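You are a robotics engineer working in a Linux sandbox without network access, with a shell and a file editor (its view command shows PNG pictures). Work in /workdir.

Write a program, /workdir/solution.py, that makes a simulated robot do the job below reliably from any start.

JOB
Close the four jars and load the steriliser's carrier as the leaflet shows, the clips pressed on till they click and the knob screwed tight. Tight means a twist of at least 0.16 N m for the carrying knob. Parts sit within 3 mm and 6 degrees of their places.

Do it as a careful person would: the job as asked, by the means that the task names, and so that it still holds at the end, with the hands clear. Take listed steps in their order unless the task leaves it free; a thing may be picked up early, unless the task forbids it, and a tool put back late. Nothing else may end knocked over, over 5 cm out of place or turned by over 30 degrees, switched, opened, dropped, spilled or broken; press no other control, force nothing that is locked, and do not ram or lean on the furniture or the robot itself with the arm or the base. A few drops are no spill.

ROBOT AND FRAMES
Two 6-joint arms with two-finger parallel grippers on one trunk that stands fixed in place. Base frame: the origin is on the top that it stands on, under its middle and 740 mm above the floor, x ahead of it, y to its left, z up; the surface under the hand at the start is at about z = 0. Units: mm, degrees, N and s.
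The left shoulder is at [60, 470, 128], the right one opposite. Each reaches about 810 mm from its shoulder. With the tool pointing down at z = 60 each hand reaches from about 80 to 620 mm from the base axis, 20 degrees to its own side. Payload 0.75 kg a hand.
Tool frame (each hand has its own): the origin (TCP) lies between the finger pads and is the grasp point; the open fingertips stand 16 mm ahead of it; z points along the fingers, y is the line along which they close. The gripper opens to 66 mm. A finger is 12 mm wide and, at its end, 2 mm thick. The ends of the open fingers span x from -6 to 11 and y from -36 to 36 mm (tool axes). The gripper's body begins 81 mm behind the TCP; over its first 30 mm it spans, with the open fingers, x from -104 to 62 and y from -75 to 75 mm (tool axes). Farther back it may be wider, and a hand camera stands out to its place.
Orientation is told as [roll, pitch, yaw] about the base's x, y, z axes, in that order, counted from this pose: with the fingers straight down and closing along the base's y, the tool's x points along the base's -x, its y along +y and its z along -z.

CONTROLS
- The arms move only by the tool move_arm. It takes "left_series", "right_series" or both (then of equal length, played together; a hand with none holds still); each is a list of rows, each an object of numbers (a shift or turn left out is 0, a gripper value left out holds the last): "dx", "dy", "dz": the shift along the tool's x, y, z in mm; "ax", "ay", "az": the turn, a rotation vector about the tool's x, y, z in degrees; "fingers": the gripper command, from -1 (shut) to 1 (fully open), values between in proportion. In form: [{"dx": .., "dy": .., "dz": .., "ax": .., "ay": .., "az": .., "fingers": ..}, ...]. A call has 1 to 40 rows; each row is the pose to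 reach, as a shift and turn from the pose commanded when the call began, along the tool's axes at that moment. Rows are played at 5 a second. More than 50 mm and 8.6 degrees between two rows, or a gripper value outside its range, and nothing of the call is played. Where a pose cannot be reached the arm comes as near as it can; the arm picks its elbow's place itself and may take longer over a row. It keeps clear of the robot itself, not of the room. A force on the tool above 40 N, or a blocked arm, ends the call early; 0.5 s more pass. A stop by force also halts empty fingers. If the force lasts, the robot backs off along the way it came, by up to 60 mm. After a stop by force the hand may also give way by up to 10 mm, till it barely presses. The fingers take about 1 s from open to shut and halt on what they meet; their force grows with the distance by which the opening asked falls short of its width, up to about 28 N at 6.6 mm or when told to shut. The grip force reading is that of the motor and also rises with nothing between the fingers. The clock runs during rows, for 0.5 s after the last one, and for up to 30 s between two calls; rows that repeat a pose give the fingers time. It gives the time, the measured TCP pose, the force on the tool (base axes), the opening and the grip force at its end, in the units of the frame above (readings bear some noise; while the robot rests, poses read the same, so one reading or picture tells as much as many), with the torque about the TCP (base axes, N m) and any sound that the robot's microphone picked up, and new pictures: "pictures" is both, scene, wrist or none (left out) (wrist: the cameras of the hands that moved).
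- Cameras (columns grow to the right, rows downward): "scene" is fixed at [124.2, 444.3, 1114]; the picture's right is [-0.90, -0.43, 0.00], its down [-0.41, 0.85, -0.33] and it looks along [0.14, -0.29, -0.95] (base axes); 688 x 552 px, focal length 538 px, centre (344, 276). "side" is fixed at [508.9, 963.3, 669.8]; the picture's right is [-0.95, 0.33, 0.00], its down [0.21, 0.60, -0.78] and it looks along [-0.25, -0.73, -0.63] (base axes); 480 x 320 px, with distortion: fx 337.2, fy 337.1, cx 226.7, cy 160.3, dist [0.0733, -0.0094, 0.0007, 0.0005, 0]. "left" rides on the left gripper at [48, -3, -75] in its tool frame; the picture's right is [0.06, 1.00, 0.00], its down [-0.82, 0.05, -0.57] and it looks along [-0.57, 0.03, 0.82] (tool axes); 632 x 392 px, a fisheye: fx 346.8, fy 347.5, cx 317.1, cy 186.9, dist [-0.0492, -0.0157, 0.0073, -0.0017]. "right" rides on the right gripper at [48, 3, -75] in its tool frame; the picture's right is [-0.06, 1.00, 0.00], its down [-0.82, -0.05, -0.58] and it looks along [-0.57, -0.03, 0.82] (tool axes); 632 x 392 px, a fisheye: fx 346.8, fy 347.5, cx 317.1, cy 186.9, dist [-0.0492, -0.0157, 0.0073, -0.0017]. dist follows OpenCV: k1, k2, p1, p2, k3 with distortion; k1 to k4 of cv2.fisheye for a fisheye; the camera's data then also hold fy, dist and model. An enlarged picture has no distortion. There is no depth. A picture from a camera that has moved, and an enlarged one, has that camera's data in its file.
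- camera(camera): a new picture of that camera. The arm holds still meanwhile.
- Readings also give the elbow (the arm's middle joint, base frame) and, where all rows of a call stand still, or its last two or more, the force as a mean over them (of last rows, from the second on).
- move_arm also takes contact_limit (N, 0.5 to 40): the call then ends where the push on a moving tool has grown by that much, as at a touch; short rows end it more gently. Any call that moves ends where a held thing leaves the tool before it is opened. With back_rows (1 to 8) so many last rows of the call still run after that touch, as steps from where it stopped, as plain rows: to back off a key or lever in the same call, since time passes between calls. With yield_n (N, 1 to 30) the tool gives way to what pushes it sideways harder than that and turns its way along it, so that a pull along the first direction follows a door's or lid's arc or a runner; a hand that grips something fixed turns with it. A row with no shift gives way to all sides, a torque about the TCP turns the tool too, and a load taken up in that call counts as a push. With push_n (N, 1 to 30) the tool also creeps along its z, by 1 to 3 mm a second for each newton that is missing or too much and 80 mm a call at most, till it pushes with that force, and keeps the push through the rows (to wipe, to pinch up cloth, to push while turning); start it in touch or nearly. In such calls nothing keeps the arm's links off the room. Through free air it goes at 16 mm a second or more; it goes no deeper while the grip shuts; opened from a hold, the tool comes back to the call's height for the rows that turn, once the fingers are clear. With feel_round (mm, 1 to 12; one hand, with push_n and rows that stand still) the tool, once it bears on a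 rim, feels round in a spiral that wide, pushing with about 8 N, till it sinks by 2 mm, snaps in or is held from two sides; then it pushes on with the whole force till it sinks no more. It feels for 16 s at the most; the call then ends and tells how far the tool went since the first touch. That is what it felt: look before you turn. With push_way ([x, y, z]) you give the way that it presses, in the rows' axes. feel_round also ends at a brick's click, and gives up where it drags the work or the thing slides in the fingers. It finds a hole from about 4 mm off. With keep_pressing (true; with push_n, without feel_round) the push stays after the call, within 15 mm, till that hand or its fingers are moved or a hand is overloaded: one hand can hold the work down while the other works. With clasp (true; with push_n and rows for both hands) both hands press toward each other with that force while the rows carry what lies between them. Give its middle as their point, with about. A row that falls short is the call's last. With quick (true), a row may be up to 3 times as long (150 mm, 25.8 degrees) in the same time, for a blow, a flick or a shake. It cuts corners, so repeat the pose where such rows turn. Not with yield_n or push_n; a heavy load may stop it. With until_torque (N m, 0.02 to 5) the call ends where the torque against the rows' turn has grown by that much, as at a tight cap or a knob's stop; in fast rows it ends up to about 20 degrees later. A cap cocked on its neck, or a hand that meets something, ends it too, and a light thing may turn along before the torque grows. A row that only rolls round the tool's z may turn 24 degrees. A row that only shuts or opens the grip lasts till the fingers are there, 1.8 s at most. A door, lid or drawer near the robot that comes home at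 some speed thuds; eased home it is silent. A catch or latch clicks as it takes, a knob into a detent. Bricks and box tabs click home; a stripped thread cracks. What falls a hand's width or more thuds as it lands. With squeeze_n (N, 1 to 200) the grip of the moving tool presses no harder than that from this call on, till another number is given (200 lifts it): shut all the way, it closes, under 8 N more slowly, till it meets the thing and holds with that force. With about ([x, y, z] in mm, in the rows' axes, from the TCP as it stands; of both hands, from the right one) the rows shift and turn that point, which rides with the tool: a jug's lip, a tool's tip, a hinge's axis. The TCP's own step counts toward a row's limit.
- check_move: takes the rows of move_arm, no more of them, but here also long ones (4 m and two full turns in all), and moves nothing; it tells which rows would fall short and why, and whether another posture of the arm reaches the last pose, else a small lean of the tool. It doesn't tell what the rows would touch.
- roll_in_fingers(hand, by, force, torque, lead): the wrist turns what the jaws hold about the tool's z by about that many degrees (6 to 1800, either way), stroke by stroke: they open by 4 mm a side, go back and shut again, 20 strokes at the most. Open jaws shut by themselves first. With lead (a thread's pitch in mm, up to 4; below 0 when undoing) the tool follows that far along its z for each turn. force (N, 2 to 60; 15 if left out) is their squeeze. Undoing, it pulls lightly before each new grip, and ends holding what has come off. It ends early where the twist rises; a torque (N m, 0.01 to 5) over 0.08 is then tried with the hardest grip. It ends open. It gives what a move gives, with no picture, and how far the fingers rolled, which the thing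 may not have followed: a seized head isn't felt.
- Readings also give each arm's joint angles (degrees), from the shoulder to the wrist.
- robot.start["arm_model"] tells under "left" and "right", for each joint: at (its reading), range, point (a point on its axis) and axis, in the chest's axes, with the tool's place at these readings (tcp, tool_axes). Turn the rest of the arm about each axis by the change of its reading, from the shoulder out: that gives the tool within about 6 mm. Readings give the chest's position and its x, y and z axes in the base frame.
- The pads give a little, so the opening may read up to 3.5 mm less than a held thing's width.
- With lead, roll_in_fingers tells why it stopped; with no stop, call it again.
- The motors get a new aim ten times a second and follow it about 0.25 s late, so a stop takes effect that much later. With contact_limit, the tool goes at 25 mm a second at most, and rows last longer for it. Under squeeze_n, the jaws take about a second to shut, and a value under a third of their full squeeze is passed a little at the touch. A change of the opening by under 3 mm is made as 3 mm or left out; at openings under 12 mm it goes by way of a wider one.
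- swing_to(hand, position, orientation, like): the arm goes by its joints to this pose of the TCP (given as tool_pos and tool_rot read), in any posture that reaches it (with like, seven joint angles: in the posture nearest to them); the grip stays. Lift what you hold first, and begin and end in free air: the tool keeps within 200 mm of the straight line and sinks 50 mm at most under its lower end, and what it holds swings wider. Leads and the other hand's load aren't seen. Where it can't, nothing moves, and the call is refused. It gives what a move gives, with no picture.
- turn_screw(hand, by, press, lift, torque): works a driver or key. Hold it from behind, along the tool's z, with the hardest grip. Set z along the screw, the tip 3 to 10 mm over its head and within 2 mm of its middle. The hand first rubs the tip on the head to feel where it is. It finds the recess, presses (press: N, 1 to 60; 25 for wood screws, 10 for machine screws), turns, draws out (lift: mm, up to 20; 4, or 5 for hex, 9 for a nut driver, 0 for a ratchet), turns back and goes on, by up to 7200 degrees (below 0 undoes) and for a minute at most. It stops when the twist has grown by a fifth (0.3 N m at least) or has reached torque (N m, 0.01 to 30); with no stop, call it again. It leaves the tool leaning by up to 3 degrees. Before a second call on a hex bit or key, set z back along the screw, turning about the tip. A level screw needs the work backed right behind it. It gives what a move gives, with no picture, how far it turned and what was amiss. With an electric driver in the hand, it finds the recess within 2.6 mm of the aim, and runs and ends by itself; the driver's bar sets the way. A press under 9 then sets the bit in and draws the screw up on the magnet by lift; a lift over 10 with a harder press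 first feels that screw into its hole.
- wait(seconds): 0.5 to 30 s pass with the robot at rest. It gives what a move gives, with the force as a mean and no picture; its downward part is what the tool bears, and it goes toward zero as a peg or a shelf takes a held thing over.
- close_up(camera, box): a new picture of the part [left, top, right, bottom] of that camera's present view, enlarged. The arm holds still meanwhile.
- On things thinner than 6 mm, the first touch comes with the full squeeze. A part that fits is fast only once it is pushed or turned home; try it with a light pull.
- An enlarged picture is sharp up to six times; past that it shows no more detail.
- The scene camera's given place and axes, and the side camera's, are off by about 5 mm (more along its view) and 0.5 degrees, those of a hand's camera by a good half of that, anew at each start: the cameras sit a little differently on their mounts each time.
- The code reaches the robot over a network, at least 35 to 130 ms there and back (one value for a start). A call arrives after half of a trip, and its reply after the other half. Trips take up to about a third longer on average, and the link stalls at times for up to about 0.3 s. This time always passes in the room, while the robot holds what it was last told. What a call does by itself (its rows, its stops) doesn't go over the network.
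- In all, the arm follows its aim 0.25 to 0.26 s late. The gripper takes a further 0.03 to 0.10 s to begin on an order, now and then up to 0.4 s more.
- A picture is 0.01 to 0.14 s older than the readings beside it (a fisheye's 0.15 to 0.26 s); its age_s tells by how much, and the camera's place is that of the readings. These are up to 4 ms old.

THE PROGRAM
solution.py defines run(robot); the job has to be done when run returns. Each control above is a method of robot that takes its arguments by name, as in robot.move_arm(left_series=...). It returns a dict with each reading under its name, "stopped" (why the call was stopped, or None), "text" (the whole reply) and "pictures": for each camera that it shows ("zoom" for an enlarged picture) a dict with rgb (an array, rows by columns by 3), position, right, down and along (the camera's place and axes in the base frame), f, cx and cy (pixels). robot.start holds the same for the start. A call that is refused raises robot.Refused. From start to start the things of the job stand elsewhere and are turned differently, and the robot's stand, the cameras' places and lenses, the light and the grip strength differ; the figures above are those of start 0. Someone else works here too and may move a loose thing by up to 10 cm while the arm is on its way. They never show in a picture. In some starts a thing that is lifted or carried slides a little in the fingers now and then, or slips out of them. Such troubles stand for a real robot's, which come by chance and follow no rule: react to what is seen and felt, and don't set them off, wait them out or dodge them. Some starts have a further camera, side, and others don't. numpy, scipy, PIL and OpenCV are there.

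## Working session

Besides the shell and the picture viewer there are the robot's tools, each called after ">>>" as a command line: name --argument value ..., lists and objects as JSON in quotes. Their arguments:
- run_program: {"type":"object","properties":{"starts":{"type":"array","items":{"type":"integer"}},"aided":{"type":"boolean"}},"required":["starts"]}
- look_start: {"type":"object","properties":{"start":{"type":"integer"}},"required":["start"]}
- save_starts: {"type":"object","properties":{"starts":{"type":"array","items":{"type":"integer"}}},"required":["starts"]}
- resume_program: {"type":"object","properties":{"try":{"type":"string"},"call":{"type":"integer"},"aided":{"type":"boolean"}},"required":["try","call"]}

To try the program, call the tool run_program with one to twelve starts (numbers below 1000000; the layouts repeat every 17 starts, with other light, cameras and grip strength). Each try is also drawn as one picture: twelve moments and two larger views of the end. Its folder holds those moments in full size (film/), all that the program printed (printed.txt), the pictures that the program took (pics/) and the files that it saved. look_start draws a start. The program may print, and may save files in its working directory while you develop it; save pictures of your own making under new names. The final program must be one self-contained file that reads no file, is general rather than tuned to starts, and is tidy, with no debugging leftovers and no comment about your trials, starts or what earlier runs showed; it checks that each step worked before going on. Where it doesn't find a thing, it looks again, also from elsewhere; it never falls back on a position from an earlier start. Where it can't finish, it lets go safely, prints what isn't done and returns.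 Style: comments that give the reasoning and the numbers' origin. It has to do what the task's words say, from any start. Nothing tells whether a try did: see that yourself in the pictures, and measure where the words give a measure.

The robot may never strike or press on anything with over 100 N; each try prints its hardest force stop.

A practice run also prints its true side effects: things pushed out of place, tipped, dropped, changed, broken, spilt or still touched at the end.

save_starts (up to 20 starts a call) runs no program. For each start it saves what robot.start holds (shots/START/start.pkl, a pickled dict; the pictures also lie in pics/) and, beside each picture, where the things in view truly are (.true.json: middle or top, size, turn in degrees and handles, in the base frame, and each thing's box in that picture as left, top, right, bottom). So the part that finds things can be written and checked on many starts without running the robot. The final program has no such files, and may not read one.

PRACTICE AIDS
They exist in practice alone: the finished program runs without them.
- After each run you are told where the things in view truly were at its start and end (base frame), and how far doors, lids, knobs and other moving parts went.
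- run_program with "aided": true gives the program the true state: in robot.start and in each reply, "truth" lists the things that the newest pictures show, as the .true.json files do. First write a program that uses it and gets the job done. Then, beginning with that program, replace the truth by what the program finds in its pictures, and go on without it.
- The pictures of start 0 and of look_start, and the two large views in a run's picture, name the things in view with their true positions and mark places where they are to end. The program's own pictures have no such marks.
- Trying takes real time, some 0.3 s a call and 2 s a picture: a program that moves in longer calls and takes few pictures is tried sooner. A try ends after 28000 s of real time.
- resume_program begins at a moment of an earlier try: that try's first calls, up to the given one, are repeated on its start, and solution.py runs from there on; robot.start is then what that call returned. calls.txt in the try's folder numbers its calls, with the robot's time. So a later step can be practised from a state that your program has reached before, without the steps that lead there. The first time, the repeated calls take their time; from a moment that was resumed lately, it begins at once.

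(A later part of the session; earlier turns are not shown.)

```bash
cd /workdir; cat runs/040_start262/out.txt | cut -c1-220 | sed -n '150,330p'; ls runs/040_start262 | head -50
```

```text
[181] in hand bean jar [ 0.15 -0.26 -0.14  0.02 -0.15  0.15] score 0.97 seen 0.75 open 54.7 slide [ 0.18 -0.17 -1.45  0.02  0.06  0.15]
[186] measure carrier moved [ 0.31 -0.25  0.21  0.06 -0.12  0.01] score 0.89 seen 0.46
[189]   scores 0.93 0.92 
[189] in hand bean jar [-0.11  0.04 -0.03 -0.06 -0.13 -0.03] score 0.93 seen 0.75 open 54.7 slide [ 0.22 -0.21 -1.41 -0.04 -0.07  0.12]
[191]   settle [-0.85 -0.44 -0.44]
[193]   settle [-0.79 -1.27 -0.33]
[195]   settle [-0.53 -0.11 -0.13]
[196]   down 7.8 [-0.04  0.43  7.59] [16.3, -22.9, -1.2] None None
[197]   down -1.5 [ 0.2  -0.31  1.5 ] [12.2, -18.0, -0.6] None None
[202] measure bean jar moved [ 0.04 -0.04 -0.91  0.05  0.33 -0.  ] score 0.96 seen 1.00
[202] LET GO bean jar [0.34 0.24 0.84] -0.10760243186511786 0.08957506764436918
[202]    truth bean jar [455.0, -36.0, 53.0] 100.0 0 [12.0, 93.0]
[202] PLACED bean jar [0.34 0.24 0.84] -0.10760243186511786 0.08957506764436918 t 361.6
[202]    truth bean jar [455.0, -36.0, 53.0] 100.0 0 [12.0, 93.0]
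[202] plan [('left', 8, 40, [361.0, -28.0])] 1.98
[207] measure damson jar moved [-0.08  1.    0.98  0.29  0.05  1.2 ] score 0.78 seen 0.72
[210]   settle [-0.44 -0.39  0.02]
[212] measure damson jar moved [-0.03 -0.24  0.15 -0.15 -0.06 -0.82] score 0.76 seen 0.74
[213]   in 8 [-0.49  0.51  0.12]
[214]   in 0 [ 0.67 -0.67  0.15]
[215] gripped 55.7 30.3 skew 0
[215] DRAW [-38.18  32.28   0.     0.     0.    20.  ] 0.5492331939460532 12.901429670497208 12.375459000290164 11.464609882263069
[217]   drawn [-0.03  1.68 -4.03] [10.5, -10.0, -5.3]
[218]   lift [-1.27 -0.23 -2.09]
[220]   scores 0.63 0.66 
[220] in hand damson jar [-0.69  0.04 -0.06 -0.04 -0.39  0.24] score 0.63 seen 0.57 open 55.7 slide [ 0.92 -0.2  -0.73 -0.04 -0.23  0.24]
[224] measure carrier moved [-0.4   0.17  0.07  0.01 -0.   -0.02] score 0.87 seen 0.23
[227]   scores 0.57 0.53 
[227] in hand damson jar [ 0.15 -0.35 -0.35  0.09  0.08 -0.2 ] score 0.57 seen 0.55 open 55.7 slide [ 1.   -0.3  -1.02  0.05 -0.15  0.04]
[229]   settle [-0.37 -0.3   0.8 ]
[230]   down 7.8 [-0.72 -0.6   9.16] [-0.1, -0.3, 1.5] None None
[231]   down -1.5 [ 0.52 -0.52  1.43] [-0.7, -2.4, 3.8] None None
[236] measure damson jar moved [-1.76 -0.32  0.41 -0.41  0.77 -1.11] score 0.34 seen 0.68
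[238] measure damson jar moved [ 2.29  0.06 -1.35 -0.04  0.95 -0.54] score 0.31 seen 0.72
[238] TROUBLE the damson jar is not where it was ['  File "solution.py", line 2121, in look_at', '           ~~~~~~~~~~~~^^^^^^^^^^^^^^^^^^^^^^^^^^^^^', '    raise Lost(thing)']
[242] look_around [360.3 -28.3   0. ] ['damson jar']
[245]   found damson jar []
[251] EXAMINE damson jar [360.3  -28.3   52.01] {0, 26} [] score 0.24 [403.14  -5.01  19.85  80.08  51.84 -89.98] 82.95526705198218
[251]    truth damson jar [362.0, -32.0, 53.0] 141.0 0 [12.0, 93.0]
[251] EXAMINE damson jar [360.3  -28.3   52.01] {0, 26} [14, 30] score 0.27 [361.63 -28.06  14.14   2.33  -0.35   1.32] 2.357128216154814
[251]    truth damson jar [362.0, -32.0, 53.0] 141.0 0 [12.0, 93.0]
[268]   found damson jar []
[268]   found damson jar ['[362. -26.  39.] 0.78/0.53']
[268]   found damson jar ['[363. -30.  39.] 0.69/0.66']
[270] look_around [120. 600.   0.] ['damson jar']
[273]   found damson jar []
[273]   found damson jar []
[277] look_around [ 120. -600.    0.] ['damson jar']
[280]   found damson jar []
[280]   found damson jar []
[280] look_around [ 120. -400.    0.] ['damson jar']
[283]   found damson jar []
[283]   found damson jar []
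[287] look_around [120. 400.   0.] ['damson jar']
[290]   found damson jar []
[290]   found damson jar []
[290] look_around [120.   0.   0.] ['damson jar']
[293]   found damson jar []
[293]   found damson jar ['[345. -24.  29.] 0.53/0.32']
[301] SURPRISE [ 0.09 -0.66  1.6   0.13 -0.33  0.68] [ 84.4   55.52  27.65 -55.55 114.63 -87.75]
[303] EXAMINE damson jar [345.06 -23.77  28.53] {0, 26} [] score 0.26 [ 387.03    6.43   47.17  101.32   34.89 -108.48] 86.09464633895745
[303]    truth damson jar [362.0, -32.0, 53.0] 141.0 0 [12.0, 93.0]
[303] EXAMINE damson jar [345.06 -23.77  28.53] {0, 26} [14, 30] score 0.26 [ 387.03    6.43   47.17  101.32   34.89 -108.48] 86.09464633895745
[303]    truth damson jar [362.0, -32.0, 53.0] 141.0 0 [12.0, 93.0]
[308] look_around [330. 600.   0.] ['damson jar']
[311]   found damson jar []
[311]   found damson jar []
[314] look_around [ 330. -400.    0.] ['damson jar']
[317]   found damson jar []
[317]   found damson jar ['[360. -23.  39.] 0.64/0.44']
[317] look_around [ 330. -600.    0.] ['damson jar']
[320]   found damson jar []
[320]   found damson jar []
[323] look_around [330. 200.   0.] ['damson jar']
[326]   found damson jar []
[326]   found damson jar []
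[326] look_around [330. 400.   0.] ['damson jar']
[329]   found damson jar []
[329]   found damson jar []
[329] look_around [330.   0.   0.] ['damson jar']
[332]   found damson jar []
[332]   found damson jar ['[364. -33.  39.] 0.68/0.52']
[336] look_around [ 330. -200.    0.] ['damson jar']
[339]   found damson jar []
[339]   found damson jar []
[339] look_around [ 540. -600.    0.] ['damson jar']
[342]   found damson jar []
[342]   found damson jar []
[342] look_around [ 540. -400.    0.] ['damson jar']
[345]   found damson jar []
[345]   found damson jar []
[348] look_around [540.   0.   0.] ['damson jar']
[351]   found damson jar []
[351]   found damson jar ['[354. -34.  39.] 0.51/0.41']
[354] look_around [ 540. -200.    0.] ['damson jar']
[355] SURPRISE [-0.07  1.52 -2.57  0.24  1.13  0.44] [ 22.07  37.79  32.91  15.65 114.94  33.95]
[357]   found damson jar []
[357]   found damson jar []
[360] look_around [540. 600.   0.] ['damson jar']
[363]   found damson jar []
[363]   found damson jar []
[363] look_around [540. 400.   0.] ['damson jar']
[366]   found damson jar []
[366]   found damson jar []
[366] look_around [540. 200.   0.] ['damson jar']
[369]   found damson jar []
[369]   found damson jar []
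[372] look_around [ 120. -200.    0.] ['damson jar']
[375]   found damson jar []
[375]   found damson jar []
[379] look_around [120. 200.   0.] ['damson jar']
[382]   found damson jar []
[382]   found damson jar ['[352. -42.  39.] 0.48/0.45']
[398]   found damson jar []
[398]   found damson jar ['[363. -30.  39.] 0.69/0.66']
[406] EXAMINE damson jar [363.3  -30.35  38.51] {0, 26} [] score 0.19 [397.38  -3.42  20.63  77.92  58.24 -83.78] 86.0222327253913
[406]    truth damson jar [362.0, -32.0, 53.0] 141.0 0 [12.0, 93.0]
[406] EXAMINE damson jar [363.3  -30.35  38.51] {0, 26} [14, 30] score 0.24 [354.84 -23.91  99.66   2.88 153.81 -34.15] 146.51418467992434
[406]    truth damson jar [362.0, -32.0, 53.0] 141.0 0 [12.0, 93.0]
[412] look_around [120. 600.   0.] ['damson jar']
[415]   found damson jar []
[415]   found damson jar []
[418] look_around [ 120. -600.    0.] ['damson jar']
[421]   found damson jar []
[421]   found damson jar []
[421] look_around [ 120. -400.    0.] ['damson jar']
[424]   found damson jar []
[424]   found damson jar []
[428] look_around [120. 400.   0.] ['damson jar']
[431]   found damson jar []
[431]   found damson jar []
[431] look_around [120.   0.   0.] ['damson jar']
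[434]   found damson jar []
[434]   found damson jar ['[345. -25.  29.] 0.46/0.33', '[384. -40.  28.] 0.37/0.29']
[444] EXAMINE damson jar [345.4  -25.12  28.51] {0, 26} [] score 0.30 [360.22 -28.    19.29  -0.23  -0.13  -5.2 ] 0.2635445387146571
[444]    truth damson jar [362.0, -32.0, 53.0] 141.0 0 [12.0, 93.0]
[444] EXAMINE damson jar [345.4  -25.12  28.51] {0, 26} [14, 30] score 0.30 [360.22 -28.    19.29  -0.23  -0.13  -5.2 ] 0.2635445387146571
[444]    truth damson jar [362.0, -32.0, 53.0] 141.0 0 [12.0, 93.0]
[448] look_around [330. 600.   0.] ['damson jar']
[451]   found damson jar []
[451]   found damson jar []
[454] look_around [ 330. -400.    0.] ['damson jar']
[457]   found damson jar []
[457]   found damson jar ['[360. -23.  39.] 0.62/0.54']
[457] look_around [ 330. -600.    0.] ['damson jar']
[460]   found damson jar []
[460]   found damson jar []
[463] look_around [330. 200.   0.] ['damson jar']
[466]   found damson jar []
[466]   found damson jar []
[466] look_around [330. 400.   0.] ['damson jar']
[469]   found damson jar []
[469]   found damson jar []
[469] look_around [330.   0.   0.] ['damson jar']
[472]   found damson jar []
[472]   found damson jar ['[363. -33.  39.] 0.69/0.52']
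[476] look_around [ 330. -200.    0.] ['damson jar']
[479]   found damson jar []
[479]   found damson jar []
[479] look_around [ 540. -600.    0.] ['damson jar']
[482]   found damson jar []
[482]   found damson jar []
[482] look_around [ 540. -400.    0.] ['damson jar']
[485]   found damson jar []
[485]   found damson jar []
[488] look_around [540.   0.   0.] ['damson jar']
[491]   found damson jar []
[491]   found damson jar ['[345. -39.  28.] 0.49/0.44']
[500] EXAMINE damson jar [345.08 -39.05  28.46] {0, 26} [] score 0.20 [ 399.8   -62.85   27.72 -111.47   21.14  119.17] 86.19751881092158
[500]    truth damson jar [362.0, -32.0, 53.0] 141.0 0 [12.0, 93.0]
[500] EXAMINE damson jar [345.08 -39.05  28.46] {0, 26} [14, 30] score 0.23 [387.53 -11.81  46.21  22.09 -26.4    4.83] 34.41207452781204
[500]    truth damson jar [362.0, -32.0, 53.0] 141.0 0 [12.0, 93.0]
[500] look_around [ 540. -200.    0.] ['damson jar']
[503]   found damson jar []
[503]   found damson jar []
[506] look_around [540. 600.   0.] ['damson jar']
[509]   found damson jar []
[509]   found damson jar []
[509] look_around [540. 400.   0.] ['damson jar']
[512]   found damson jar []
[512]   found damson jar []
calls.txt
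film
film.png
out.txt
pics
printed.txt
rec.pkl
s0095.snap
s0118.snap
s0129.snap
s0151.snap
s0164.snap
s0189.snap
s0202.snap
s0227.snap
s0238.snap
solution.py
v0099_001.jpg
v0106_002.jpg
v0112_003.jpg
v0115_004.jpg
v0118_005.jpg
v0129_006.jpg
v0133_007.jpg
v0138_008.jpg
v0144_009.jpg
v0148_010.jpg
v0151_011.jpg
v0164_012.jpg
v0168_013.jpg
v0175_014.jpg
v0181_015.jpg
v0186_016.jpg
v0189_017.jpg
v0202_018.jpg
v0207_019.jpg
v0212_020.jpg
v0220_021.jpg
v0224_022.jpg
v0227_023.jpg
v0236_024.jpg
v0238_025.jpg
v0251_026.jpg
v0251_027.jpg
v0251_028.jpg
v0251_029.jpg
v0303_030.jpg
v0303_031.jpg
v0303_032.jpg
v0303_033.jpg
```

```bash
cd /workdir; cat src/h_bench.py
```

```text
# ---------------------------------------------------------------------------------------------
# What stands where, and where the arms truly are
# ---------------------------------------------------------------------------------------------

OPEN_HAND = hand_balls(FULL_OPENING)
FOLDED = [-35, 112, 0, 103, 0]      # shoulder to wrist, with the fingertips 260 mm above the table
FAR_WALL = block(1000, 0, 2000, 0, (150, 2000))
ANYWHERE = block(400, 0, 195, 0, (300, 700))    # the table, as high as the thermometer


def levelled(pose):
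    """The pose set upright on the table."""
    return shift(*pose[:2, 3]) @ turn("z", bearing(pose[:3, 0]))


def viewpoints(arm, point, distances, slants, blocks):
    """The postures from which the hand camera sees the point, just beyond the fingertips."""
    around, slant, roll, distance = grid(np.arange(0, 360, 30), slants, np.arange(0, 360, 45), distances).T
    cameras = (shift(*point) @ turn("z", around) @ turn("y", slant) @ turn("z", roll)
               @ shift(0, 0, distance) @ turn("x", 169))
    postures = arm.solve(cameras @ inverse(arm.mount))
    postures = postures[arm.allows(postures) & (np.abs(postures[:, 3]) < 70) & (postures[:, 4] > 25)]
    return postures[arm_clearance(arm, postures, OPEN_HAND, blocks) > 30]


class Calibration:
    """Finds an arm's errors from hand pictures of its own fingers and of the empty carrier."""

    VIEWS = 9
    MODEL_ERROR = [0.25, 0.25, 0.25, 0.05, 0.05, 0.05]  # what the chain leaves unexplained

    def __init__(self, arm, carrier):
        self.arm, self.carrier = arm, carrier
        self.doubt = np.diag(arm.SPREAD)    # its columns are the ways in which the errors may be off
        self.fingers = None

    @staticmethod
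    def sighting(view, fit, floor):
        """A fit as the camera sees it, and the matrix that turns a miss into standard deviations."""
        axes = np.kron(np.eye(2), view.pose[:3, :3])
        covariance = np.linalg.inv(axes.T @ fit.weight @ axes + 1e-4 * np.eye(6)) + np.diag(np.square(floor))
        return inverse(view.pose) @ fit.pose, np.linalg.cholesky(np.linalg.inv(covariance)).T

    def best_postures(self, blocks):
        """Pick, one by one, the views that tell the most about the errors."""
        arm = self.arm
        postures = viewpoints(arm, self.carrier[:3, 3] + [0, 0, 30], [260, 330], [10, 25, 40], blocks)
        seen = [inverse(arm.camera(postures, arm.errors + 0.01 * way)) @ self.carrier for way in (0, *self.doubt)]
        slopes = np.stack([gap(pose, seen[0]) / 0.01 / self.MODEL_ERROR for pose in seen[1:]], -1)
        gains, known, chosen = np.swapaxes(slopes, 1, 2) @ slopes, np.eye(24), []
        for _ in range(self.VIEWS):
            chosen.append(np.argmax(np.linalg.slogdet(known + gains)[1]))
            known = known + gains[chosen[-1]]
            gains[chosen[-1]] = 0
        return sorted(postures[chosen], key=lambda joints: joints[5])

    def see_fingers(self, views):
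        arm = self.arm
        views = [view.at(arm.mount) for view in views]
        for view in views:
            view.hidden = np.zeros_like(view.hidden)
        fit = Fit(finger_shape(FULL_OPENING), views, np.eye(4), about(arm.mount[:3, 3], np.eye(4), arm.SPREAD[arm.MOUNT]),
                  widths=(25, 18, 12, 8, 6, 4, 3, 2, 1.5, 1.5))
        if fit.score < 0.6:
            raise Trouble(f"the {arm.side} camera does not make out its fingers")
        self.fingers = self.sighting(views[0], fit, [0.1] * 6)

    def see_carrier(self, joints, view):
        """The carrier as this view shows it, searched for wherever the errors may yet put it."""
        view = view.at(self.arm.camera(joints))
        errors = self.arm.errors + np.random.default_rng(0).normal(size=(80, 24)) @ self.doubt.T
        guesses = view.pose @ inverse(self.arm.camera(joints, errors)) @ self.carrier
        loose, across = [20, 20, 20, 3, 3, 3], view.pose[:3, :3]
        fit = locate(CARRIER_SHAPE, view, guesses, loose, 12, 3, across)
        closer = [nudge(fit.pose, [*(depth * across[:, 2]), 0, 0, 0]) for depth in (0, -3, 3, -6, 6)]
        fit = locate(CARRIER_SHAPE, view, closer, loose, 4, 1, across, keep=2)
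        log('cal',self.arm.side,round(fit.score,2),round(fit.seen,2))  # DEV
        return [(joints, *self.sighting(view, fit, self.MODEL_ERROR))] if fit.score > 0.74 else []

    def solve(self, sightings):
        """Fit the errors to the sightings, and tell how many of these agree with the result."""
        arm = self.arm
        joints, seen, scales = map(np.array, zip(*sightings))

        def misses(amounts):
            errors = arm.USUAL + arm.SPREAD * amounts
            carrier = scales @ gap(inverse(arm.camera(joints, errors)) @ self.carrier, seen)[..., None]
            fingers = self.fingers[1] @ gap(inverse(nudge(arm.mount, errors[arm.MOUNT])), self.fingers[0])
            return np.concatenate([carrier.ravel(), fingers, amounts])

        result = optimize.least_squares(misses, (arm.errors - arm.USUAL) / arm.SPREAD, loss="soft_l1", f_scale=2)
        arm.errors = arm.USUAL + arm.SPREAD * result.x
        self.doubt = arm.SPREAD[:, None] * np.linalg.cholesky(np.linalg.inv(result.jac.T @ result.jac))
        log('cal miss',length(result.fun[:-30].reshape(-1, 6)))  # DEV
        return np.sum(length(result.fun[:-30].reshape(-1, 6)) < 8)

    def run(self, blocks):
        arm, shots, sightings = self.arm, [], []
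        outline = apply(self.carrier, np.vstack([grid([-88, 88], [-88, 88], [0]), [0, 0, STUD_TOP]]))
        for posture in self.best_postures(blocks):
            arm.go(route(arm, posture, OPEN_HAND, blocks))
            shots.append((arm.joints, arm.picture(outline, 35)))
        self.see_fingers([arm.lens] + [view for _, view in shots[::2]])
        for shot in shots:
            sightings += self.see_carrier(*shot)
            if sightings:
                self.solve(sightings)
        # The first views were searched with little to go by, so all are looked at once more.
        sightings = [sighting for shot in shots for sighting in self.see_carrier(*shot)]
        if len(sightings) < 7 or self.solve(sightings) < 7:
            raise Trouble(f"the {arm.side} camera's views of the carrier do not agree")


class Bench:
    """The arms, the scene camera and all that is known about the things on the table."""

    def __init__(self, robot):
        self.robot = robot
        self.arms = [Arm(robot, "left"), Arm(robot, "right")]
        self.scene = View(robot.start["pictures"]["scene"])
        self.things = []
        self.parked = set()
        self.lost = []          # things that were not where they were thought to be
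        self.unsafe = []        # blocks that cover where a missing thing may stand

    def all(self, *kinds):
        return [thing for thing in self.things if thing.kind in kinds]

    @property
    def carrier(self):
        return self.all(CARRIER)[0]

    def blocks(self, *leave_out):
        return [*ROBOT_BLOCKS, FAR_WALL, *self.unsafe,
                *(part for thing in self.things if thing not in leave_out for part in thing.blocks())]

    def bulk(self, arm):
        """The balls that ride with this hand, and the blocks that they have to keep clear of."""
        return hand_balls(arm.opening), self.blocks()

    def go_by_joints(self, arm, posture, pace=40):
        arm.go(route(arm, posture, *self.bulk(arm)), pace)

    def go_to(self, arm, tool):
        self.go_by_joints(arm, arm.solve(tool))

    # ----- clearing the view

    def park(self, arm, waist=90):
        """Fold the arm over its foot and swing it aside, out of the other's way and the camera's."""
        waist = np.copysign(waist, SHOULDERS[arm.side][1, 3])
        if arm not in self.parked:
            self.go_by_joints(arm, np.array([arm.joints[0], *FOLDED]))
        if abs(arm.joints[0] - waist) > 5:
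            arm.go([[arm.joints[0], *FOLDED], [waist, *FOLDED]])
        self.parked.add(arm)

    def stow(self, arm):
        """Swing the arm behind the table, where it hides the least from the scene camera."""
        self.park(arm, 155)
        arm.go([[arm.joints[0], -15, 100, 0, 95, 0]])

    def clear_view(self):
        for arm in sorted(self.arms, key=lambda arm: arm in self.parked):
            self.stow(arm)

    def use(self, arm):
        """Only one arm works at a time, so that the two never meet."""
        for other in set(self.arms) - self.parked - {arm}:
            self.park(other)
        if arm in self.parked:
            arm.go([[arm.joints[0], *FOLDED], [0, *FOLDED]])
            self.parked.remove(arm)

    # ----- the scene camera

    def without_robot(self, view):
        view.hide(grid([-45, 45], [-45, 45], [0, 60]), 2)
        for arm in self.arms:
            upper, fore, tool = arm.links(arm.joints)
            for link, corners in ((SHOULDERS[arm.side], grid([-75, 75], [-75, 75], [-128, -40])),
                                  (SHOULDERS[arm.side] @ turn("z", 45), grid([-80, 80], [-80, 80], [-128])),
                                  (upper, grid([-25, 25], [-40, 40], [0, 300])),
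                                  (upper, grid([-20, 90], [-50, 50], [265, 335])),
                                  (fore, grid([0, 300], [-25, 25], [-25, 25])),
                                  (tool, grid([-100, 55], [-25, 25], [-135, -80])),
                                  (tool, grid([-30, 30], [-70, 70], [-200, -60])),
                                  (tool, grid([-15, 15], [-1, 1], [-60, 16]) * [1, arm.opening / 2 + 10, 1])):
                view.hide(apply(link, corners), 2)
        return view

    def close_up(self, points):
        box = self.scene.box_round(points, 8, self.scene.size[0] / self.scene.size[1])
        shot = self.robot.close_up(camera="scene", box=box)["pictures"]["zoom"]
        return self.without_robot(View(shot).at(self.scene.pose))

    def overview(self):
        """The scene picture three times enlarged, pieced together from nine close-ups."""
        whole = self.robot.camera(camera="scene")["pictures"]["scene"]
        (width, height), centre = self.scene.size, 3 * self.scene.centre
        canvas = np.zeros((3 * height, 3 * width, 3), np.uint8)
        for left, top in itertools.product(*(np.linspace(0, size * 2 // 3, 3, dtype=int) for size in (width, height))):
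            box = [int(v) for v in (left, top, min(width, left + width // 3 + 1), top + height // 3)]
            tile = View(self.robot.close_up(camera="scene", box=box)["pictures"]["zoom"])
            # Each close-up has its own exposure, which would leave edges at the seams.
            gain = whole["rgb"][box[1]:box[3], box[0]:box[2]].mean() / tile.rgb.mean()
            zoom = 3 * self.scene.focal[0] / tile.focal[0]
            cv2.warpAffine((tile.rgb * gain).clip(0, 255).astype(np.uint8),
                           np.column_stack([zoom * np.eye(2), centre - zoom * tile.centre]),
                           canvas.shape[1::-1], canvas, cv2.INTER_LINEAR, cv2.BORDER_TRANSPARENT)
        view = View(dict(whole, rgb=canvas, f=3 * self.scene.focal[0], fy=3 * self.scene.focal[1], cx=centre[0], cy=centre[1]))
        SAVE.setdefault('overviews',[]).append(pack(self.without_robot(view.at(self.scene.pose))))  # DEV
        return self.without_robot(view.at(self.scene.pose))

    def measure_carrier(self, rough):
        """The empty carrier's exact pose. Since it stands level, it also shows the scene camera's error."""
        view = self.close_up(rough.points)
        fit = locate(CARRIER_SHAPE, view, [nudge(rough.pose, [0, 0, z, 0, 0, yaw])
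                                           for z in (0, -8, 8) for yaw in (0, -2, 2)], [8, 8, 10, 0.7, 0.7, 5], 4, 0.8)
        # Only the tube tells one quarter turn from another.
        fit = max((Fit(CARRIER_SHAPE, [view], fit.pose @ turn("z", quarter), [2, 2, 5, 0.5, 0.5, 2])
                   for quarter in (0, 90, 180, 270)), key=lambda fit: fit.score)
        log('scene carrier',to_six(fit.pose),fit.score)  # DEV
        if fit.score < 0.7:
            raise Trouble("the carrier is not clearly seen")
        self.scene.pose = levelled(fit.pose) @ inverse(fit.pose) @ self.scene.pose
        return Thing(CARRIER, levelled(fit.pose))

    # ----- finding everything

    def missing(self):
        return [kind for kind in KINDS if len(self.all(kind)) < kind.count]

    def add_from(self, view):
        """Take up the missing things that the view shows, and tell where else they may be."""
        hints = []
        for kind in self.missing():
            found = search(kind, view, self.things)[:kind.count - len(self.all(kind))]
            log('  found',kind.name,['%s %.2f/%.2f'%(t.middle.round(),t.cue,t.score) for t,_ in found])  # DEV
            self.things += [thing for thing, margin in found if margin >= 0]
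            hints += [thing.middle for thing, margin in found if margin < 0]
        # Until the tall things have been found, they may stand anywhere.
        self.unsafe = [] if self.all(THERMOMETER) and self.all(LEAFLET) else [ANYWHERE]
        return hints

    def postures_over(self, spot, distances, slants):
        """The nearer arm that can look at the spot, and its postures for that, the steepest first."""
        for arm in sorted(self.arms, key=lambda arm: length(SHOULDERS[arm.side][:3, 3] - spot)):
            postures = viewpoints(arm, spot, distances, slants, self.blocks())
            if len(postures):
                self.use(arm)
                steepness = unit(arm.camera(postures)[:, :3, 3] - spot)[:, 2] - np.abs(postures[:, 5]) / 2000
                return arm, postures[np.argsort(-steepness)]
        return None, []

    def picture_from(self, arm, posture, points=None):
        self.go_by_joints(arm, posture)
        if arm.opening < FULL_OPENING - 3:      # shut fingers hide the middle of the view
            arm.set_fingers(FULL_OPENING)
        return arm.picture(points)

    def views_of(self, spots):
        """A wide picture from a hand's camera of each spot that an arm gets over."""
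        for spot in spots:
            arm, postures = self.postures_over(spot, [330, 400], [0, 15, 30])
            if arm:
                log('look_around',spot,[k.name for k in self.missing()])  # DEV
                yield self.picture_from(arm, postures[0])

    @staticmethod
    def spots_left(view):
        """Spots all over the table; first those of which this view shows the least."""
        spots = grid([120, 330, 540], np.arange(-600, 601, 200), [0])
        blind = ndimage.uniform_filter(1.0 - plan_view(view, 0)[1], 100)
        return spots[np.argsort(-blind[np.searchsorted(PLAN_X, spots[:, 0]), np.searchsorted(PLAN_Y, spots[:, 1])])]

    def set_up(self):
        """Find the things and calibrate both arms."""
        self.unsafe = [ANYWHERE]
        self.clear_view()
        view = self.overview()
        rough = search(CARRIER, view, [])
        if not rough:
            raise Trouble("the carrier is not seen")
        self.things = [self.measure_carrier(rough[0][0])]
        view = view.at(self.scene.pose)
        view.layers = {}
        spots = [*self.add_from(view), *self.spots_left(view)]
        log('missing',[k.name for k in self.missing()])  # DEV
        for arm in self.arms:
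            self.use(arm)
            Calibration(arm, self.carrier.pose).run(self.blocks())
        for view in self.views_of(itertools.takewhile(lambda _: self.missing(), spots)):
            SAVE.setdefault('looks',[]).append(pack(view))  # DEV
            self.add_from(view)
        self.unsafe = []
        snap(self);[log(t.kind.name,to_six(t.pose)) for t in self.things]  # DEV

    # ----- finding a thing again

    def two_views(self, thing):
        """Close pictures of a thing's place, from above and from about 30 degrees aside."""
        spot, reach = thing.middle * [1, 1, 0] + 15 * UP, np.ptp(thing.kind.points, axis=0).max() / 2 + 20
        arm, postures = self.postures_over(spot, np.array([170, 230, 300]) + 0.7 * reach, [12, 30, 45, 55])
        if not arm:
            return []
        sights = unit(arm.camera(postures)[:, :3, 3] - spot)
        aside = np.argmin(travel(postures - postures[0]) / 60 + 8 * np.abs(sights @ sights[0] - 0.85))
        outline = np.vstack([spot + grid([-reach, reach], [-reach, reach], [0]), thing.points])
        return [self.picture_from(arm, posture, outline) for posture in postures[[0, aside]]]

    def examine(self, thing):
        """Tell whether the thing lies here, and find how: after a fall it may lean or be overturned.

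        One picture allows many poses, so a second one has to bear the pose out.
        """
        views, shape, best = self.two_views(thing), thing.kind.shape, (0, thing.pose)
        levels = {0, *(round(part[-1]) for other in self.things for part in other.blocks()
                       if part[-1] < 130 and beside(*thing.middle[:2], part) < 10)}
        shifts = grid(np.arange(-24, 25, 3), np.arange(-24, 25, 3), [0])
        for tips, tilt in (([], 2), ([14, 30], 12)):
            if not views or best[0] > thing.kind.enough[2] + 0.2:
                break
            for start in scan(shape, views[0], ways_to_lie(thing, levels, tips), shifts, 3, 10, ()):
                middle = Thing(thing.kind, start).middle
                first = Fit(shape, views[:1], start, about(middle, start, [6, 6, 8, tilt, tilt, 10]),
                            widths=np.geomspace(3, 0.3, 8) * views[0].scale(start))
                second = locate(shape, views[1], [first.pose], about(middle, first.pose, [2, 2, 3, 2, 2, 2]), 4, 1,
                                views[1].pose[:3, :3], keep=1, centred=True)
                score = min(first.score, second.score) * (min(first.seen, second.seen) > 0.4)
                best = max(best, (score, second.pose), key=lambda pair: pair[0])
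            log('EXAMINE',thing.kind.name,thing.middle,levels,tips,'score %.2f'%best[0],to_six(best[1]),lean(best[1]));[show(v,shape,best[1]) for v in views];truth(thing.kind.name,thing.middle)  # DEV
        thing.pose = best[1]
        return best[0] > thing.kind.enough[2]

    def sightings(self, kind, lost):
        """Where a missing thing may lie: close to where it was lost, or else anywhere on the table."""
        others = [thing for thing in self.things if thing.kind is not kind]
        outside = [thing for thing in others if length((thing.pose - self.carrier.pose)[:2, 3]) > 107]

        def in_view(view, hidden, doubt):
            SAVE.setdefault('finds',[]).append((kind.name,pack(view),[(t.kind.name,t.pose) for t in self.things]))  # DEV
            found = search(kind, view, hidden, fallen=True)
            log('  found',kind.name,['%s %.2f/%.2f'%(t.middle.round(),t.cue,t.score) for t,_ in found])  # DEV
            return [thing for thing, margin in found
                    if margin > -doubt and not any(thing.near(known, 25) for known in self.all(kind))][:2]

        # It may also have fallen into the carrier, but the glints there pass for much, so that comes last.
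        close = list(self.views_of([lost.middle * [1, 1, 0]] if lost else []))
        for view in close:
            yield from in_view(view, others, 0.3)
        if lost:
            yield Thing(kind, lost.pose)
        self.clear_view()
        overview = self.overview()
        spots = self.spots_left(overview)
        yield from in_view(overview, others, 0.2)
        for view in [*close, overview]:
            yield from in_view(view, outside, 0.3)
        for view in self.views_of(spots):
            yield from in_view(view, others, 0.2)
            yield from in_view(view, outside, 0.05)

    def find(self, kind, lost=None):
        """Search till one more thing of this kind is found, or there is nowhere left to look."""
        # It may have been moved by 10 cm, and stand in the way there.
        self.unsafe = [block(*lost.middle[:2], np.ptp(kind.points[:, 2]) + 6, 130)] if lost else []
        # What has been lost at one place again and again is likely a shadow or a glint.
        ruled_out = [thing for thing in self.lost if thing.kind is kind
                     and sum(other.kind is kind and other.near(thing, 10) for other in self.lost) > 3]
        try:
            for thing in self.sightings(kind, lost):
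                if not any(length((thing.middle - other.middle)[:2]) < 12 for other in ruled_out):
                    ruled_out.append(copy.copy(thing))
                    if self.examine(thing) and not any(thing.near(known, 8) for known in self.all(kind)):
                        self.things.append(thing)
                        return
        finally:
            self.unsafe = []
```

```bash
cd /workdir; cat src/k_job.py
```

```text
# ---------------------------------------------------------------------------------------------
# The job
# ---------------------------------------------------------------------------------------------

# The knob drops 3.5 mm over its stud before the thread begins; it sinks by 1.25 mm a turn.
THREAD, PITCH = 8.5, 1.25
TIGHT = 0.42    # N m as read: twice what is asked, with the wrist's friction on top


class Seat:
    """A place for one thing, given in the carrier's frame. In a stack it is centred on the seat below."""

    def __init__(self, kind, local, below=None):
        self.kind, self.local, self.below, self.thing = kind, local, below, None

    @property
    def stack(self):
        return [self.below.thing, *self.below.stack] if self.below else []

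    def pose(self, carrier):
        pose = carrier.pose @ self.local
        if self.below and self.below.thing:
            pose[:2, 3] = self.below.thing.pose[:2, 3]
        return pose

    def miss(self, thing, carrier):
        """A thing's shift from this seat along the seat's axes, and its turn about the upright."""
        local = inverse(self.pose(carrier)) @ thing.pose
        return local[:3, 3], wrap(bearing(local[:3, 0]), 360 / len(HANDLING[self.kind].turns))


def leaflet_steps():
    """The leaflet's steps in their order, each a list of seats that may be filled in any order.

    Its view from above, with the tube at the top, gives each jar's ring and each seal's tab, and
    has all clips lie crosswise.
    """
    stacks = []
    for jar, ring, tab in zip(JARS, (135, 45, 225, 315), (135, 45, 45, 135)):
        foot, stack = turn("z", ring) @ shift(RING_RADIUS, 0, SEAT_LEVEL) @ turn("z", -ring), [None]
        for kind, height, yaw in ((jar, 0, 0), (SEAL, 77, tab), (LID, 74.1, 0), (CLIP, 91.1, 0)):
            stack.append(Seat(kind, foot @ shift(0, 0, height) @ turn("z", yaw), stack[-1]))
        stacks.append(stack[1:])
    return [*map(list, zip(*stacks)), [Seat(KNOB, shift(0, 0, WASHER_TOP))], [Seat(THERMOMETER, shift(0, TUBE_Y, SEAT_LEVEL))]]


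def askew(tools, direction):
    """A cost for fingers that do not close along this direction."""
    return 2 * np.sin(np.radians(bearing(tools[:, :3, 1]) - bearing(direction))) ** 2


def all_round(pose, make, *arguments):
    """The tool poses that make() gives for each tilt, at each turn about the pose's z axis."""
    height, *rest = arguments
    return ((pose @ turn("z", ROUND))[:, None] @ np.array([make(height, tilt, *rest) for tilt in TILTS])).reshape(-1, 4, 4)


class Job(Hands):
    SPARE_TRIES = 10    # for each thing

    def __init__(self, robot):
        super().__init__(robot)
        self.steps = leaflet_steps()
        self.failures = []      # (thing, arm, grip) of the moves that went wrong
        self.move = None
        self.false_alarms = 0   # how often a hand has missed the carrier in this step, though it stood in its place
        self.handy = set()      # things that need not be brought out before their turn
        self.tight = False

    @property
    def seated(self):
        return [seat.thing for step in self.steps for seat in step if seat.thing]

    def loose(self, kind):
        return [thing for thing in self.all(kind) if thing not in self.seated]

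    # ----- one thing

    def choose(self, seats):
        """The next thing and its seat: as few things as possible should have to change hands."""
        things = list(dict.fromkeys(thing for seat in seats for thing in self.loose(seat.kind)))
        handling = HANDLING[seats[0].kind]
        places = np.array([seat.pose(self.carrier) for seat in seats])
        at_things = grip_costs(self.arms, handling, np.array([thing.pose for thing in things]))
        costs = np.minimum(at_things[:, None] + 1.5 * grip_costs(self.arms, handling, places), 4).min(3)
        for (i, thing), (j, seat) in itertools.product(enumerate(things), enumerate(seats)):
            costs[i, j] += 1e3 * (thing.kind is not seat.kind) + 2 * sum(failed is thing for failed, *_ in self.failures)
            # One that lies askew on a seat has to be seen to before another is put there.
            costs[i, j] -= 100 * (length((thing.pose - places[j])[:2, 3]) < 35)
        pairs = zip(*optimize.linear_sum_assignment(costs.min(2)))
        i, j = min(pairs, key=lambda pair: np.min(costs[pair] + [arm in self.parked for arm in self.arms]))
        return things[i], seats[j]

    def fetch(self, thing, seat, coming=()):
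        """Get the thing into a grip that can seat it, by way of the table where it needs another.

        With blocks that are yet to come, it is only brought to a place where it can wait.
        """
        for _ in range(6):
            under = [other for other in self.seated if length((other.pose - thing.pose)[:2, 3]) < 20]
            here, there = self.blocks(thing, *under), self.blocks(thing, *seat.stack)
            self.move = thing, None, None
            arm, grip, stop = plan(self.arms, thing, seat.pose(self.carrier), here, there,
                                   [failure[1:] for failure in self.failures], coming)
            self.move = thing, arm, grip
            arm.heard = ""
            self.take(arm, thing, grip, here)
            if thing.kind is CLIP and under and self.snaps_on():
                return self.let_go(seat.pose(self.carrier))
            self.raise_load(here)
            if stop is None:
                return
            self.put_down(stop, [*here, *coming])
            if coming:
                return
        raise Trouble(f"the {thing.kind.name} does not get to its place")

    def snaps_on(self):
        """A clip that is to be set straight may snap on as it is gripped, and would carry its jar off."""
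        load, arm = self.load, self.load.arm
        self.lift(shift(0, 0, 10) @ load.taken_at)
        if "snap" in arm.heard:
            arm.go(arm.line(load.taken_at), pace=5)
        return "snap" in arm.heard

    def bring_out(self, seat):
        """Move the things of this seat's kind that the closed jars would hem in, while a hand gets at them."""
        # The jars have 2 mm of play, and what only the scene camera has seen is known to about 4 mm.
        coming = [part + [0, 0, 0, 0, 0, 6, 4] for upper in itertools.chain(*self.steps[:4])
                  for part in Thing(upper.kind, upper.pose(self.carrier)).blocks()]
        for thing in self.loose(seat.kind):
            if thing not in self.handy:
                now, later = (grip_costs(self.arms, HANDLING[seat.kind], thing.pose[None], blocks, picking=True).min()
                              for blocks in (self.blocks(thing), self.blocks(thing, *self.all(*JARS)) + coming))
                if later > now + 0.5 and len(self.failures) < 3:
                    log('BRING OUT',thing.kind.name,thing.middle,now,later)  # DEV
                    self.fetch(thing, seat, coming)
                if np.isfinite(min(now, later)):    # else a loose jar may be in the way, which will go
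                    self.handy.add(thing)

    def put_in(self, seat):
        """Lower the load into its seat. Where it lands on the rim, it is lifted and aimed anew."""
        load = self.load
        hosts = [thing for thing in seat.stack if thing.kind is not LID]    # clear glass hardly shows
        if not hosts and self.false_alarms < 2:     # else the scene camera's measure of the carrier has to do
            hosts = [self.carrier]
        load.arm.heard = ""
        for _ in range(3):
            tool = self.carry(seat.pose(self.carrier), self.blocks(load.thing, *seat.stack), hosts)
            self.cur=(tool,seat);snap(self)  # DEV
            mouth = load.handling.mouth
            if seat.kind is KNOB:
                if self.lower(tool, mouth, THREAD - 4) < mouth + 2 and self.start_thread(tool):
                    return tool
            elif self.lower(tool, mouth, load.grip.drop or -1.5) < max(0.6 * mouth, load.grip.drop + 4.5):
                return tool
            load.arm.go(load.arm.line(shift(0, 0, load.handling.lift) @ tool), pace=10)
        raise Trouble(f"the {seat.kind.name} does not go in")

    def fill(self, thing, seat):
        if not self.load:
            self.fetch(thing, seat)
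        if self.load:
            self.mount(thing, seat)
        seat.thing = thing
        log('PLACED',thing.kind.name,*seat.miss(thing,self.carrier),lean(thing.pose),'t',max(a.reply['t'] for a in self.arms));truth(thing.kind.name,thing.middle);snap(self)  # DEV

    def mount(self, thing, seat):
        """Put the held thing into its seat, see that it sits true, and press it home if it needs that."""
        arm = self.load.arm
        tool = self.put_in(seat)
        self.let_go()
        if seat.kind is KNOB:
            thing.pose = shift(0, 0, THREAD) @ seat.pose(self.carrier)
        elif seat.kind is CLIP and "snap" in arm.heard:
            thing.pose = seat.pose(self.carrier)    # a soft one snaps on while it is lowered
        else:
            drop = max(seat.miss(thing, self.carrier)[0][2] - 3, 0)     # what was let go above its seat has fallen in
            thing.pose = shift(0, 0, -drop) @ thing.pose
            thing.pose = self.look_at(arm, thing, tool, 5)
            offset, yaw = seat.miss(thing, self.carrier)
            log('LET GO',thing.kind.name,*seat.miss(thing,self.carrier),lean(thing.pose));truth(thing.kind.name,thing.middle)  # DEV
            # A seal or a clip stands high, and may lean, until it is pressed; the tube has some play.
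            high, leaning = (7, 9) if seat.kind in (SEAL, CLIP, THERMOMETER) else (4.5, 3.5)
            if length(offset[:2]) > 4.5 or abs(offset[2]) > high or lean(thing.pose) > leaning or abs(yaw) > 20:
                raise Trouble(f"the {thing.kind.name} sits askew")
        if seat.kind is SEAL:
            self.press_seal(arm, thing, seat, tool)
        if seat.kind is CLIP and "snap" not in arm.heard:
            self.press_clip(arm, thing, seat, tool)

    # ----- seals and clips

    def press(self, arm, thing, seat, top, opening, direction, forces):
        """Press with the fingertips on the thing's top, harder step by step, or till it snaps."""
        flat = shift(*thing.pose[:2, 3], seat.pose(self.carrier)[2, 3]) @ turn("z", bearing(direction))
        tools = all_round(flat, touch, top)
        tool = self.reach_over(arm, tools, opening, self.blocks(thing, *seat.stack), askew(tools, direction))
        arm.settle(shift(0, 0, 8) @ tool, TIP, UP, (0.8, 0.8, 2))
        arm.advance(shift(0, 0, -2) @ tool)
        for force in forces:
            log('  press',arm.miss(tool,TIP),arm.reply[arm.side+'_wrist_force'],arm.reply['stopped'],arm.reply.get('heard'))  # DEV
            if arm.stopped or "snap" in arm.heard:
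                break
            arm.bear_down(force)
        log('  press',arm.miss(tool,TIP),arm.reply[arm.side+'_wrist_force'],arm.reply['stopped'],arm.reply.get('heard'))  # DEV
        arm.go(arm.line(shift(0, 0, 20) @ tool), pace=10)

    def square_seal(self, arm, seal, seat):
        """Pinch seal and flange together. That centres the seal, and the jar is turned with its tab."""
        axis = shift(*seal.pose[:2, 3] / 2 + seat.below.thing.pose[:2, 3] / 2, SEAT_LEVEL)
        tools = all_round(axis, pinch, 74.5, 2)
        on_tab = askew(tools, seal.pose[:3, 0]) < 0.4       # within 27 degrees of it
        tool = self.reach_over(arm, tools, FULL_OPENING, self.blocks(seal, *seat.stack),
                               np.where(on_tab, np.inf, askew(tools, seal.pose[:3, 2])))
        arm.settle(tool, TIP, UP, (1.2, 1.2, 1.3))
        arm.set_fingers(0)
        _, yaw = seat.miss(seal, self.carrier)
        arm.advance(axis @ turn("z", -yaw) @ inverse(axis) @ tool)
        seal.pose = axis @ turn("z", -yaw) @ inverse(axis) @ seal.pose
        self.open_up(arm, FULL_OPENING)

    def press_seal(self, arm, seal, seat, tool):
        """A seal rests on the lip's chamfer until it is pushed down on both sides, with some 10 N."""
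        for done in range(4):
            if lean(seal.pose) > 2.2 or abs(seat.miss(seal, self.carrier)[1]) > 2.5:
                self.square_seal(arm, seal, seat)
                seal.pose = self.look_at(arm, seal, tool, 4)
            self.press(arm, seal, seat, 4, 50, seal.pose[:3, 2], [9, 9])
            seal.pose = self.look_at(arm, seal, tool, 4)
            log('PRESSED',*seat.miss(seal,self.carrier),lean(seal.pose));truth('seal',seal.middle)  # DEV
            if lean(seal.pose) < 1.3 + 0.4 * done and abs(seat.miss(seal, self.carrier)[1]) < 2.5 + 0.5 * done:
                return
        raise Trouble("the seal does not lie flat")

    def press_clip(self, arm, clip, seat, tool):
        """Press till it snaps. That centres it, but only from close by, and it cannot be turned afterwards."""
        seal = seat.stack[1]
        for _ in range(3):
            # The jar has 2 mm of play in its ring, and the clip may have pushed it.
            fit = self.fit(arm, seal, 3, settled=True)
            if fit.score > 0.5 and fit.seen > 0.25:
                seat.below.thing.pose[:2, 3] = seal.pose[:2, 3] = fit.pose[:2, 3]
            offset, yaw = seat.miss(clip, self.carrier)
            log('CLIP',offset,yaw,lean(clip.pose))  # DEV
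            if abs(offset[1]) > 2 or abs(yaw) > 3:
                raise Trouble("the clip sits askew")
            # The robot ends a push at 40 N.
            self.press(arm, clip, seat, 10.4, 0, clip.pose[:3, 1], [4] * 10)
            if "snap" in arm.heard:
                clip.pose = seat.pose(self.carrier)
                return
            arm.set_fingers(50)
            clip.pose = self.look_at(arm, clip, tool, 5)
        raise Trouble("the clip does not snap on")

    # ----- the knob

    @staticmethod
    def stroke(arm, tool):
        """The readings between which the wrist rolls the knob.

        A leaning tool tips its pads as it rolls, and is rolled only as far as keeps that under 11 degrees.
        """
        tilt = 180 - lean(tool)
        if tilt < 11:
            return -150, 150
        half = np.degrees(np.arcsin(np.sin(np.radians(11)) / np.sin(np.radians(tilt))))
        return np.clip(arm.solve(tool)[5] + [-half, half], -160, 160)

    @staticmethod
    def twist(arm):
        """The torque on the wrist's last joint. Its friction makes up about 0.05 N m of it."""
        return abs(arm.read_pose(arm.reply)[:3, 2] @ arm.reply[arm.side + "_wrist_torque"])

    def spin(self, arm, last, twists):
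        """Roll the knob on to this reading of the wrist; tells whether it has met resistance.

        With 14 N the pads slip at about 0.3 N m, which spares the thread when the knob seats. But
        slipping pads creep off the knob, so the roll is slow, and ends at any rise over the twists so far.
        """
        arm.set_fingers(0, 14)
        for part in np.diff(np.linspace(arm.aim[5], last, int((last - arm.aim[5]) / 100) + 2)):
            stopped = arm.roll(part, 8, until_torque=0.15)
            log('  roll',arm.joints[5].round(1),round(self.twist(arm),2),arm.tool()[:3,3],arm.reply[arm.side+'_wrist_force'],stopped,arm.reply.get('heard'))  # DEV
            if stopped or self.twist(arm) > np.median(twists) + 0.08:
                return True
            twists.append(self.twist(arm))
        return False

    def wring(self, arm):
        """Tighten with the full grip. The soft wrist gives 0.16 N m a degree, so single degrees dose it."""
        arm.set_fingers(0)
        twists = []
        while len(twists) < 14 and max(twists, default=0) < TIGHT:
            stopped = arm.roll(1, 2)
            log('  tighten',arm.joints[5].round(1),round(self.twist(arm),2),stopped,arm.reply.get('heard'))  # DEV
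            if stopped:
                raise Trouble(f"the {arm.side} arm was stopped: {stopped}")
            twists.append(self.twist(arm))
        # Where the pads slip short of that, a steady 0.3 N m still leaves 0.16 beyond the most friction.
        return twists[-1] >= TIGHT or np.mean(twists[-6:]) > 0.3

    def start_thread(self, tool):
        """Give the knob a first turn, and try with a pull of some 5 N whether the thread has taken."""
        arm = self.load.arm
        arm.roll(min(120, self.stroke(arm, tool)[1] - arm.aim[5]), 12, until_torque=0.25)
        before = arm.tool()
        arm.follow(arm.line(shift(0, 0, 8) @ before), pace=4, learn=False)
        log('PULL',arm.tool()[2,3]-before[2,3],arm.reply[arm.side+'_wrist_force'],arm.opening)  # DEV
        return arm.tool()[2, 3] - before[2, 3] < 4

    def tighten_knob(self):
        """Screw the knob down stroke by stroke, with the hand following it."""
        seat, handling = self.steps[4][0], HANDLING[KNOB]
        knob, place, blocks = seat.thing, seat.pose(self.carrier), self.blocks(seat.thing)
        costs = grip_costs(self.arms, handling, place[None], blocks)[0] + [2 * grip.cost for grip in handling.grips]
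        best = np.unravel_index(costs.argmin(), costs.shape)
        arm, grip = self.arms[best[0]], handling.grips[best[1]]
        self.use(arm)
        self.set_opening(arm, FULL_OPENING)
        tool = best_turn(arm, knob, grip, place, blocks)[0] @ grip.pose
        with contextlib.suppress(Lost):     # it cannot leave its post, which tells its place well enough
            knob.pose[:2, 3] = self.look_at(arm, knob, tool, 4, settled=True)[:2, 3]
        tool = shift(*(knob.pose - place)[:2, 3]) @ tool
        first, last = self.stroke(arm, tool)
        log('KNOB',arm.side,180-lean(tool),first,last,(knob.pose-place)[:3,3])  # DEV
        felt, twists = False, [0.14]    # the most friction that the wrist shows
        for done in range(int(3 * THREAD / PITCH * 360 / (last - first))):
            # Tipped pads may bind, so resistance is tried with a fresh grip in the middle of a stroke.
            roll = (first + last) / 2 if felt else first
            posture = np.append(arm.solve(shift(0, 0, knob.pose[2, 3] - WASHER_TOP) @ tool)[:5], roll)
            if not done:
                self.go_to(arm, arm.tool(posture) @ BACK_OFF)
            arm.go([posture], pace=40 if done else 10)
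            arm.settle(arm.tool(posture), [0, 0, 0], UP, (0.8, 0.8, 2))
            tight = felt and self.wring(arm)
            felt = not felt and self.spin(arm, last, twists)
            knob.pose[2, 3] = max(WASHER_TOP, knob.pose[2, 3] - PITCH * (arm.joints[5] - roll) / 360)
            arm.set_fingers(FULL_OPENING)
            if tight:
                break
        self.open_up(arm, FULL_OPENING)
        log('TIGHT',tight,done,knob.pose[:3,3],'t',arm.reply['t'])  # DEV
        with contextlib.suppress(Lost):     # unseen, its height goes by the turns
            knob.pose = self.look_at(arm, knob, tool, 4)
        log('TIGHT',knob.pose[:3,3])  # DEV
        if not tight or knob.pose[2, 3] > WASHER_TOP + 3.5:
            raise Trouble("the knob does not come tight on its washer")
        self.tight = True
        snap(self)  # DEV

    # ----- the whole job

    def attempt(self, action, tries):
        """Do something, and after each trouble put things in order and try again."""
        trouble = None
        for _ in range(tries):
            try:
                self.recover(trouble)
                return action()
            except Trouble as new:
                print("Trouble:", new)
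                log('TROUBLE',new,_tb.format_exc().splitlines()[-6:-1:2]);snap(self)  # DEV
                trouble = new
                if self.move:
                    self.failures.append(self.move)
                    self.move = None
        raise trouble

    def recover(self, trouble):
        """Free the hand, and find what has been lost."""
        if self.load:
            self.confirm_load()
            # The thermometer's stand has less play than its tube, so the thermometer is kept in hand.
            if self.load.handling.rests:
                self.put_back()
        elif trouble:
            for arm in set(self.arms) - self.parked:
                self.step_back(arm, 0)
        if not isinstance(trouble, Lost):
            return
        lost = trouble.thing
        self.lost.append(lost)
        if lost in (self.carrier, *self.seated):
            # The carrier may have been pushed. Only what is missed three times is taken to have left it.
            pushed = self.follow_carrier()
            self.false_alarms += lost is self.carrier and not pushed
            if pushed or lost is self.carrier or self.lost.count(lost) < 3:
                return
            for seat in itertools.chain(*self.steps):
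                if lost in (seat.thing, *seat.stack):
                    seat.thing = None
        self.things.remove(lost)
        self.find(lost.kind, lost)

    def follow_carrier(self):
        """Find the carrier, and tell whether it has been pushed; what stands in it has gone along."""
        self.clear_view()
        pose = self.carrier.pose
        for spread, step, yaws in ((120, 4, np.arange(-40, 41, 4)), (4, 0.8, [0, -2, 2])):
            view = self.close_up(apply(pose, CARRIER.points * (1 + spread / 107)))
            fit = locate(CARRIER_SHAPE, view, pose @ turn("z", yaws), [8, 8, 1, 0.2, 0.2, 5], spread, step)
            pose = levelled(fit.pose)
        log('carrier now',gap(pose,self.carrier.pose),fit.score)  # DEV
        if fit.score < 0.4:
            raise Lost(self.carrier)
        move = pose @ inverse(self.carrier.pose)
        for thing in (self.carrier, *self.seated):
            thing.pose = move @ thing.pose
        return length(gap(pose, inverse(move) @ pose)) > 4

    def advance(self):
        """Do the next thing in the first step of the leaflet that is not complete."""
        if self.steps[4][0].thing and not self.tight:
            return self.tighten_knob()
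        seats, *later = filter(None, ([seat for seat in step if seat.thing is None] for step in self.steps))
        for step in later[:-1]:     # the thermometer, which comes last, can only wait in its stand
            self.bring_out(step[0])
        if not any(self.loose(seat.kind) for seat in seats):
            self.find(seats[0].kind)
            if not self.loose(seats[0].kind):
                raise Hopeless(f"no {seats[0].kind.name} is to be found")
        self.fill(*self.choose(seats))
        self.move, self.failures, self.false_alarms = None, [], 0

    def work(self):
        while self.undone():
            self.attempt(self.advance, self.SPARE_TRIES)

    def withdraw(self):
        """Set down what a hand still holds, and fold both arms away."""
        for action in (self.confirm_load, self.put_back, self.set_down):
            if self.load:
                try_to(action)
        for arm in self.arms:
            try_to(self.park, arm)

    def undone(self):
        names = [seat.kind.name for step in self.steps for seat in step if seat.thing is None]
        return ([f"{name} not in place ({names.count(name)})" for name in dict.fromkeys(names)]
                + ["knob not tight"] * (not self.tight))


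def try_to(action, *arguments):
    try:
        action(*arguments)
    except (Trouble, Hopeless) as trouble:
        print("Gave up:", trouble)


def run(robot):
    job = Job(robot)
    try_to(lambda: (job.attempt(job.set_up, 3), job.work()))
    job.withdraw()
    if job.undone():
        print("Not done:", "; ".join(job.undone()))
    else:
        print("The jars are closed and the carrier is loaded.")
```

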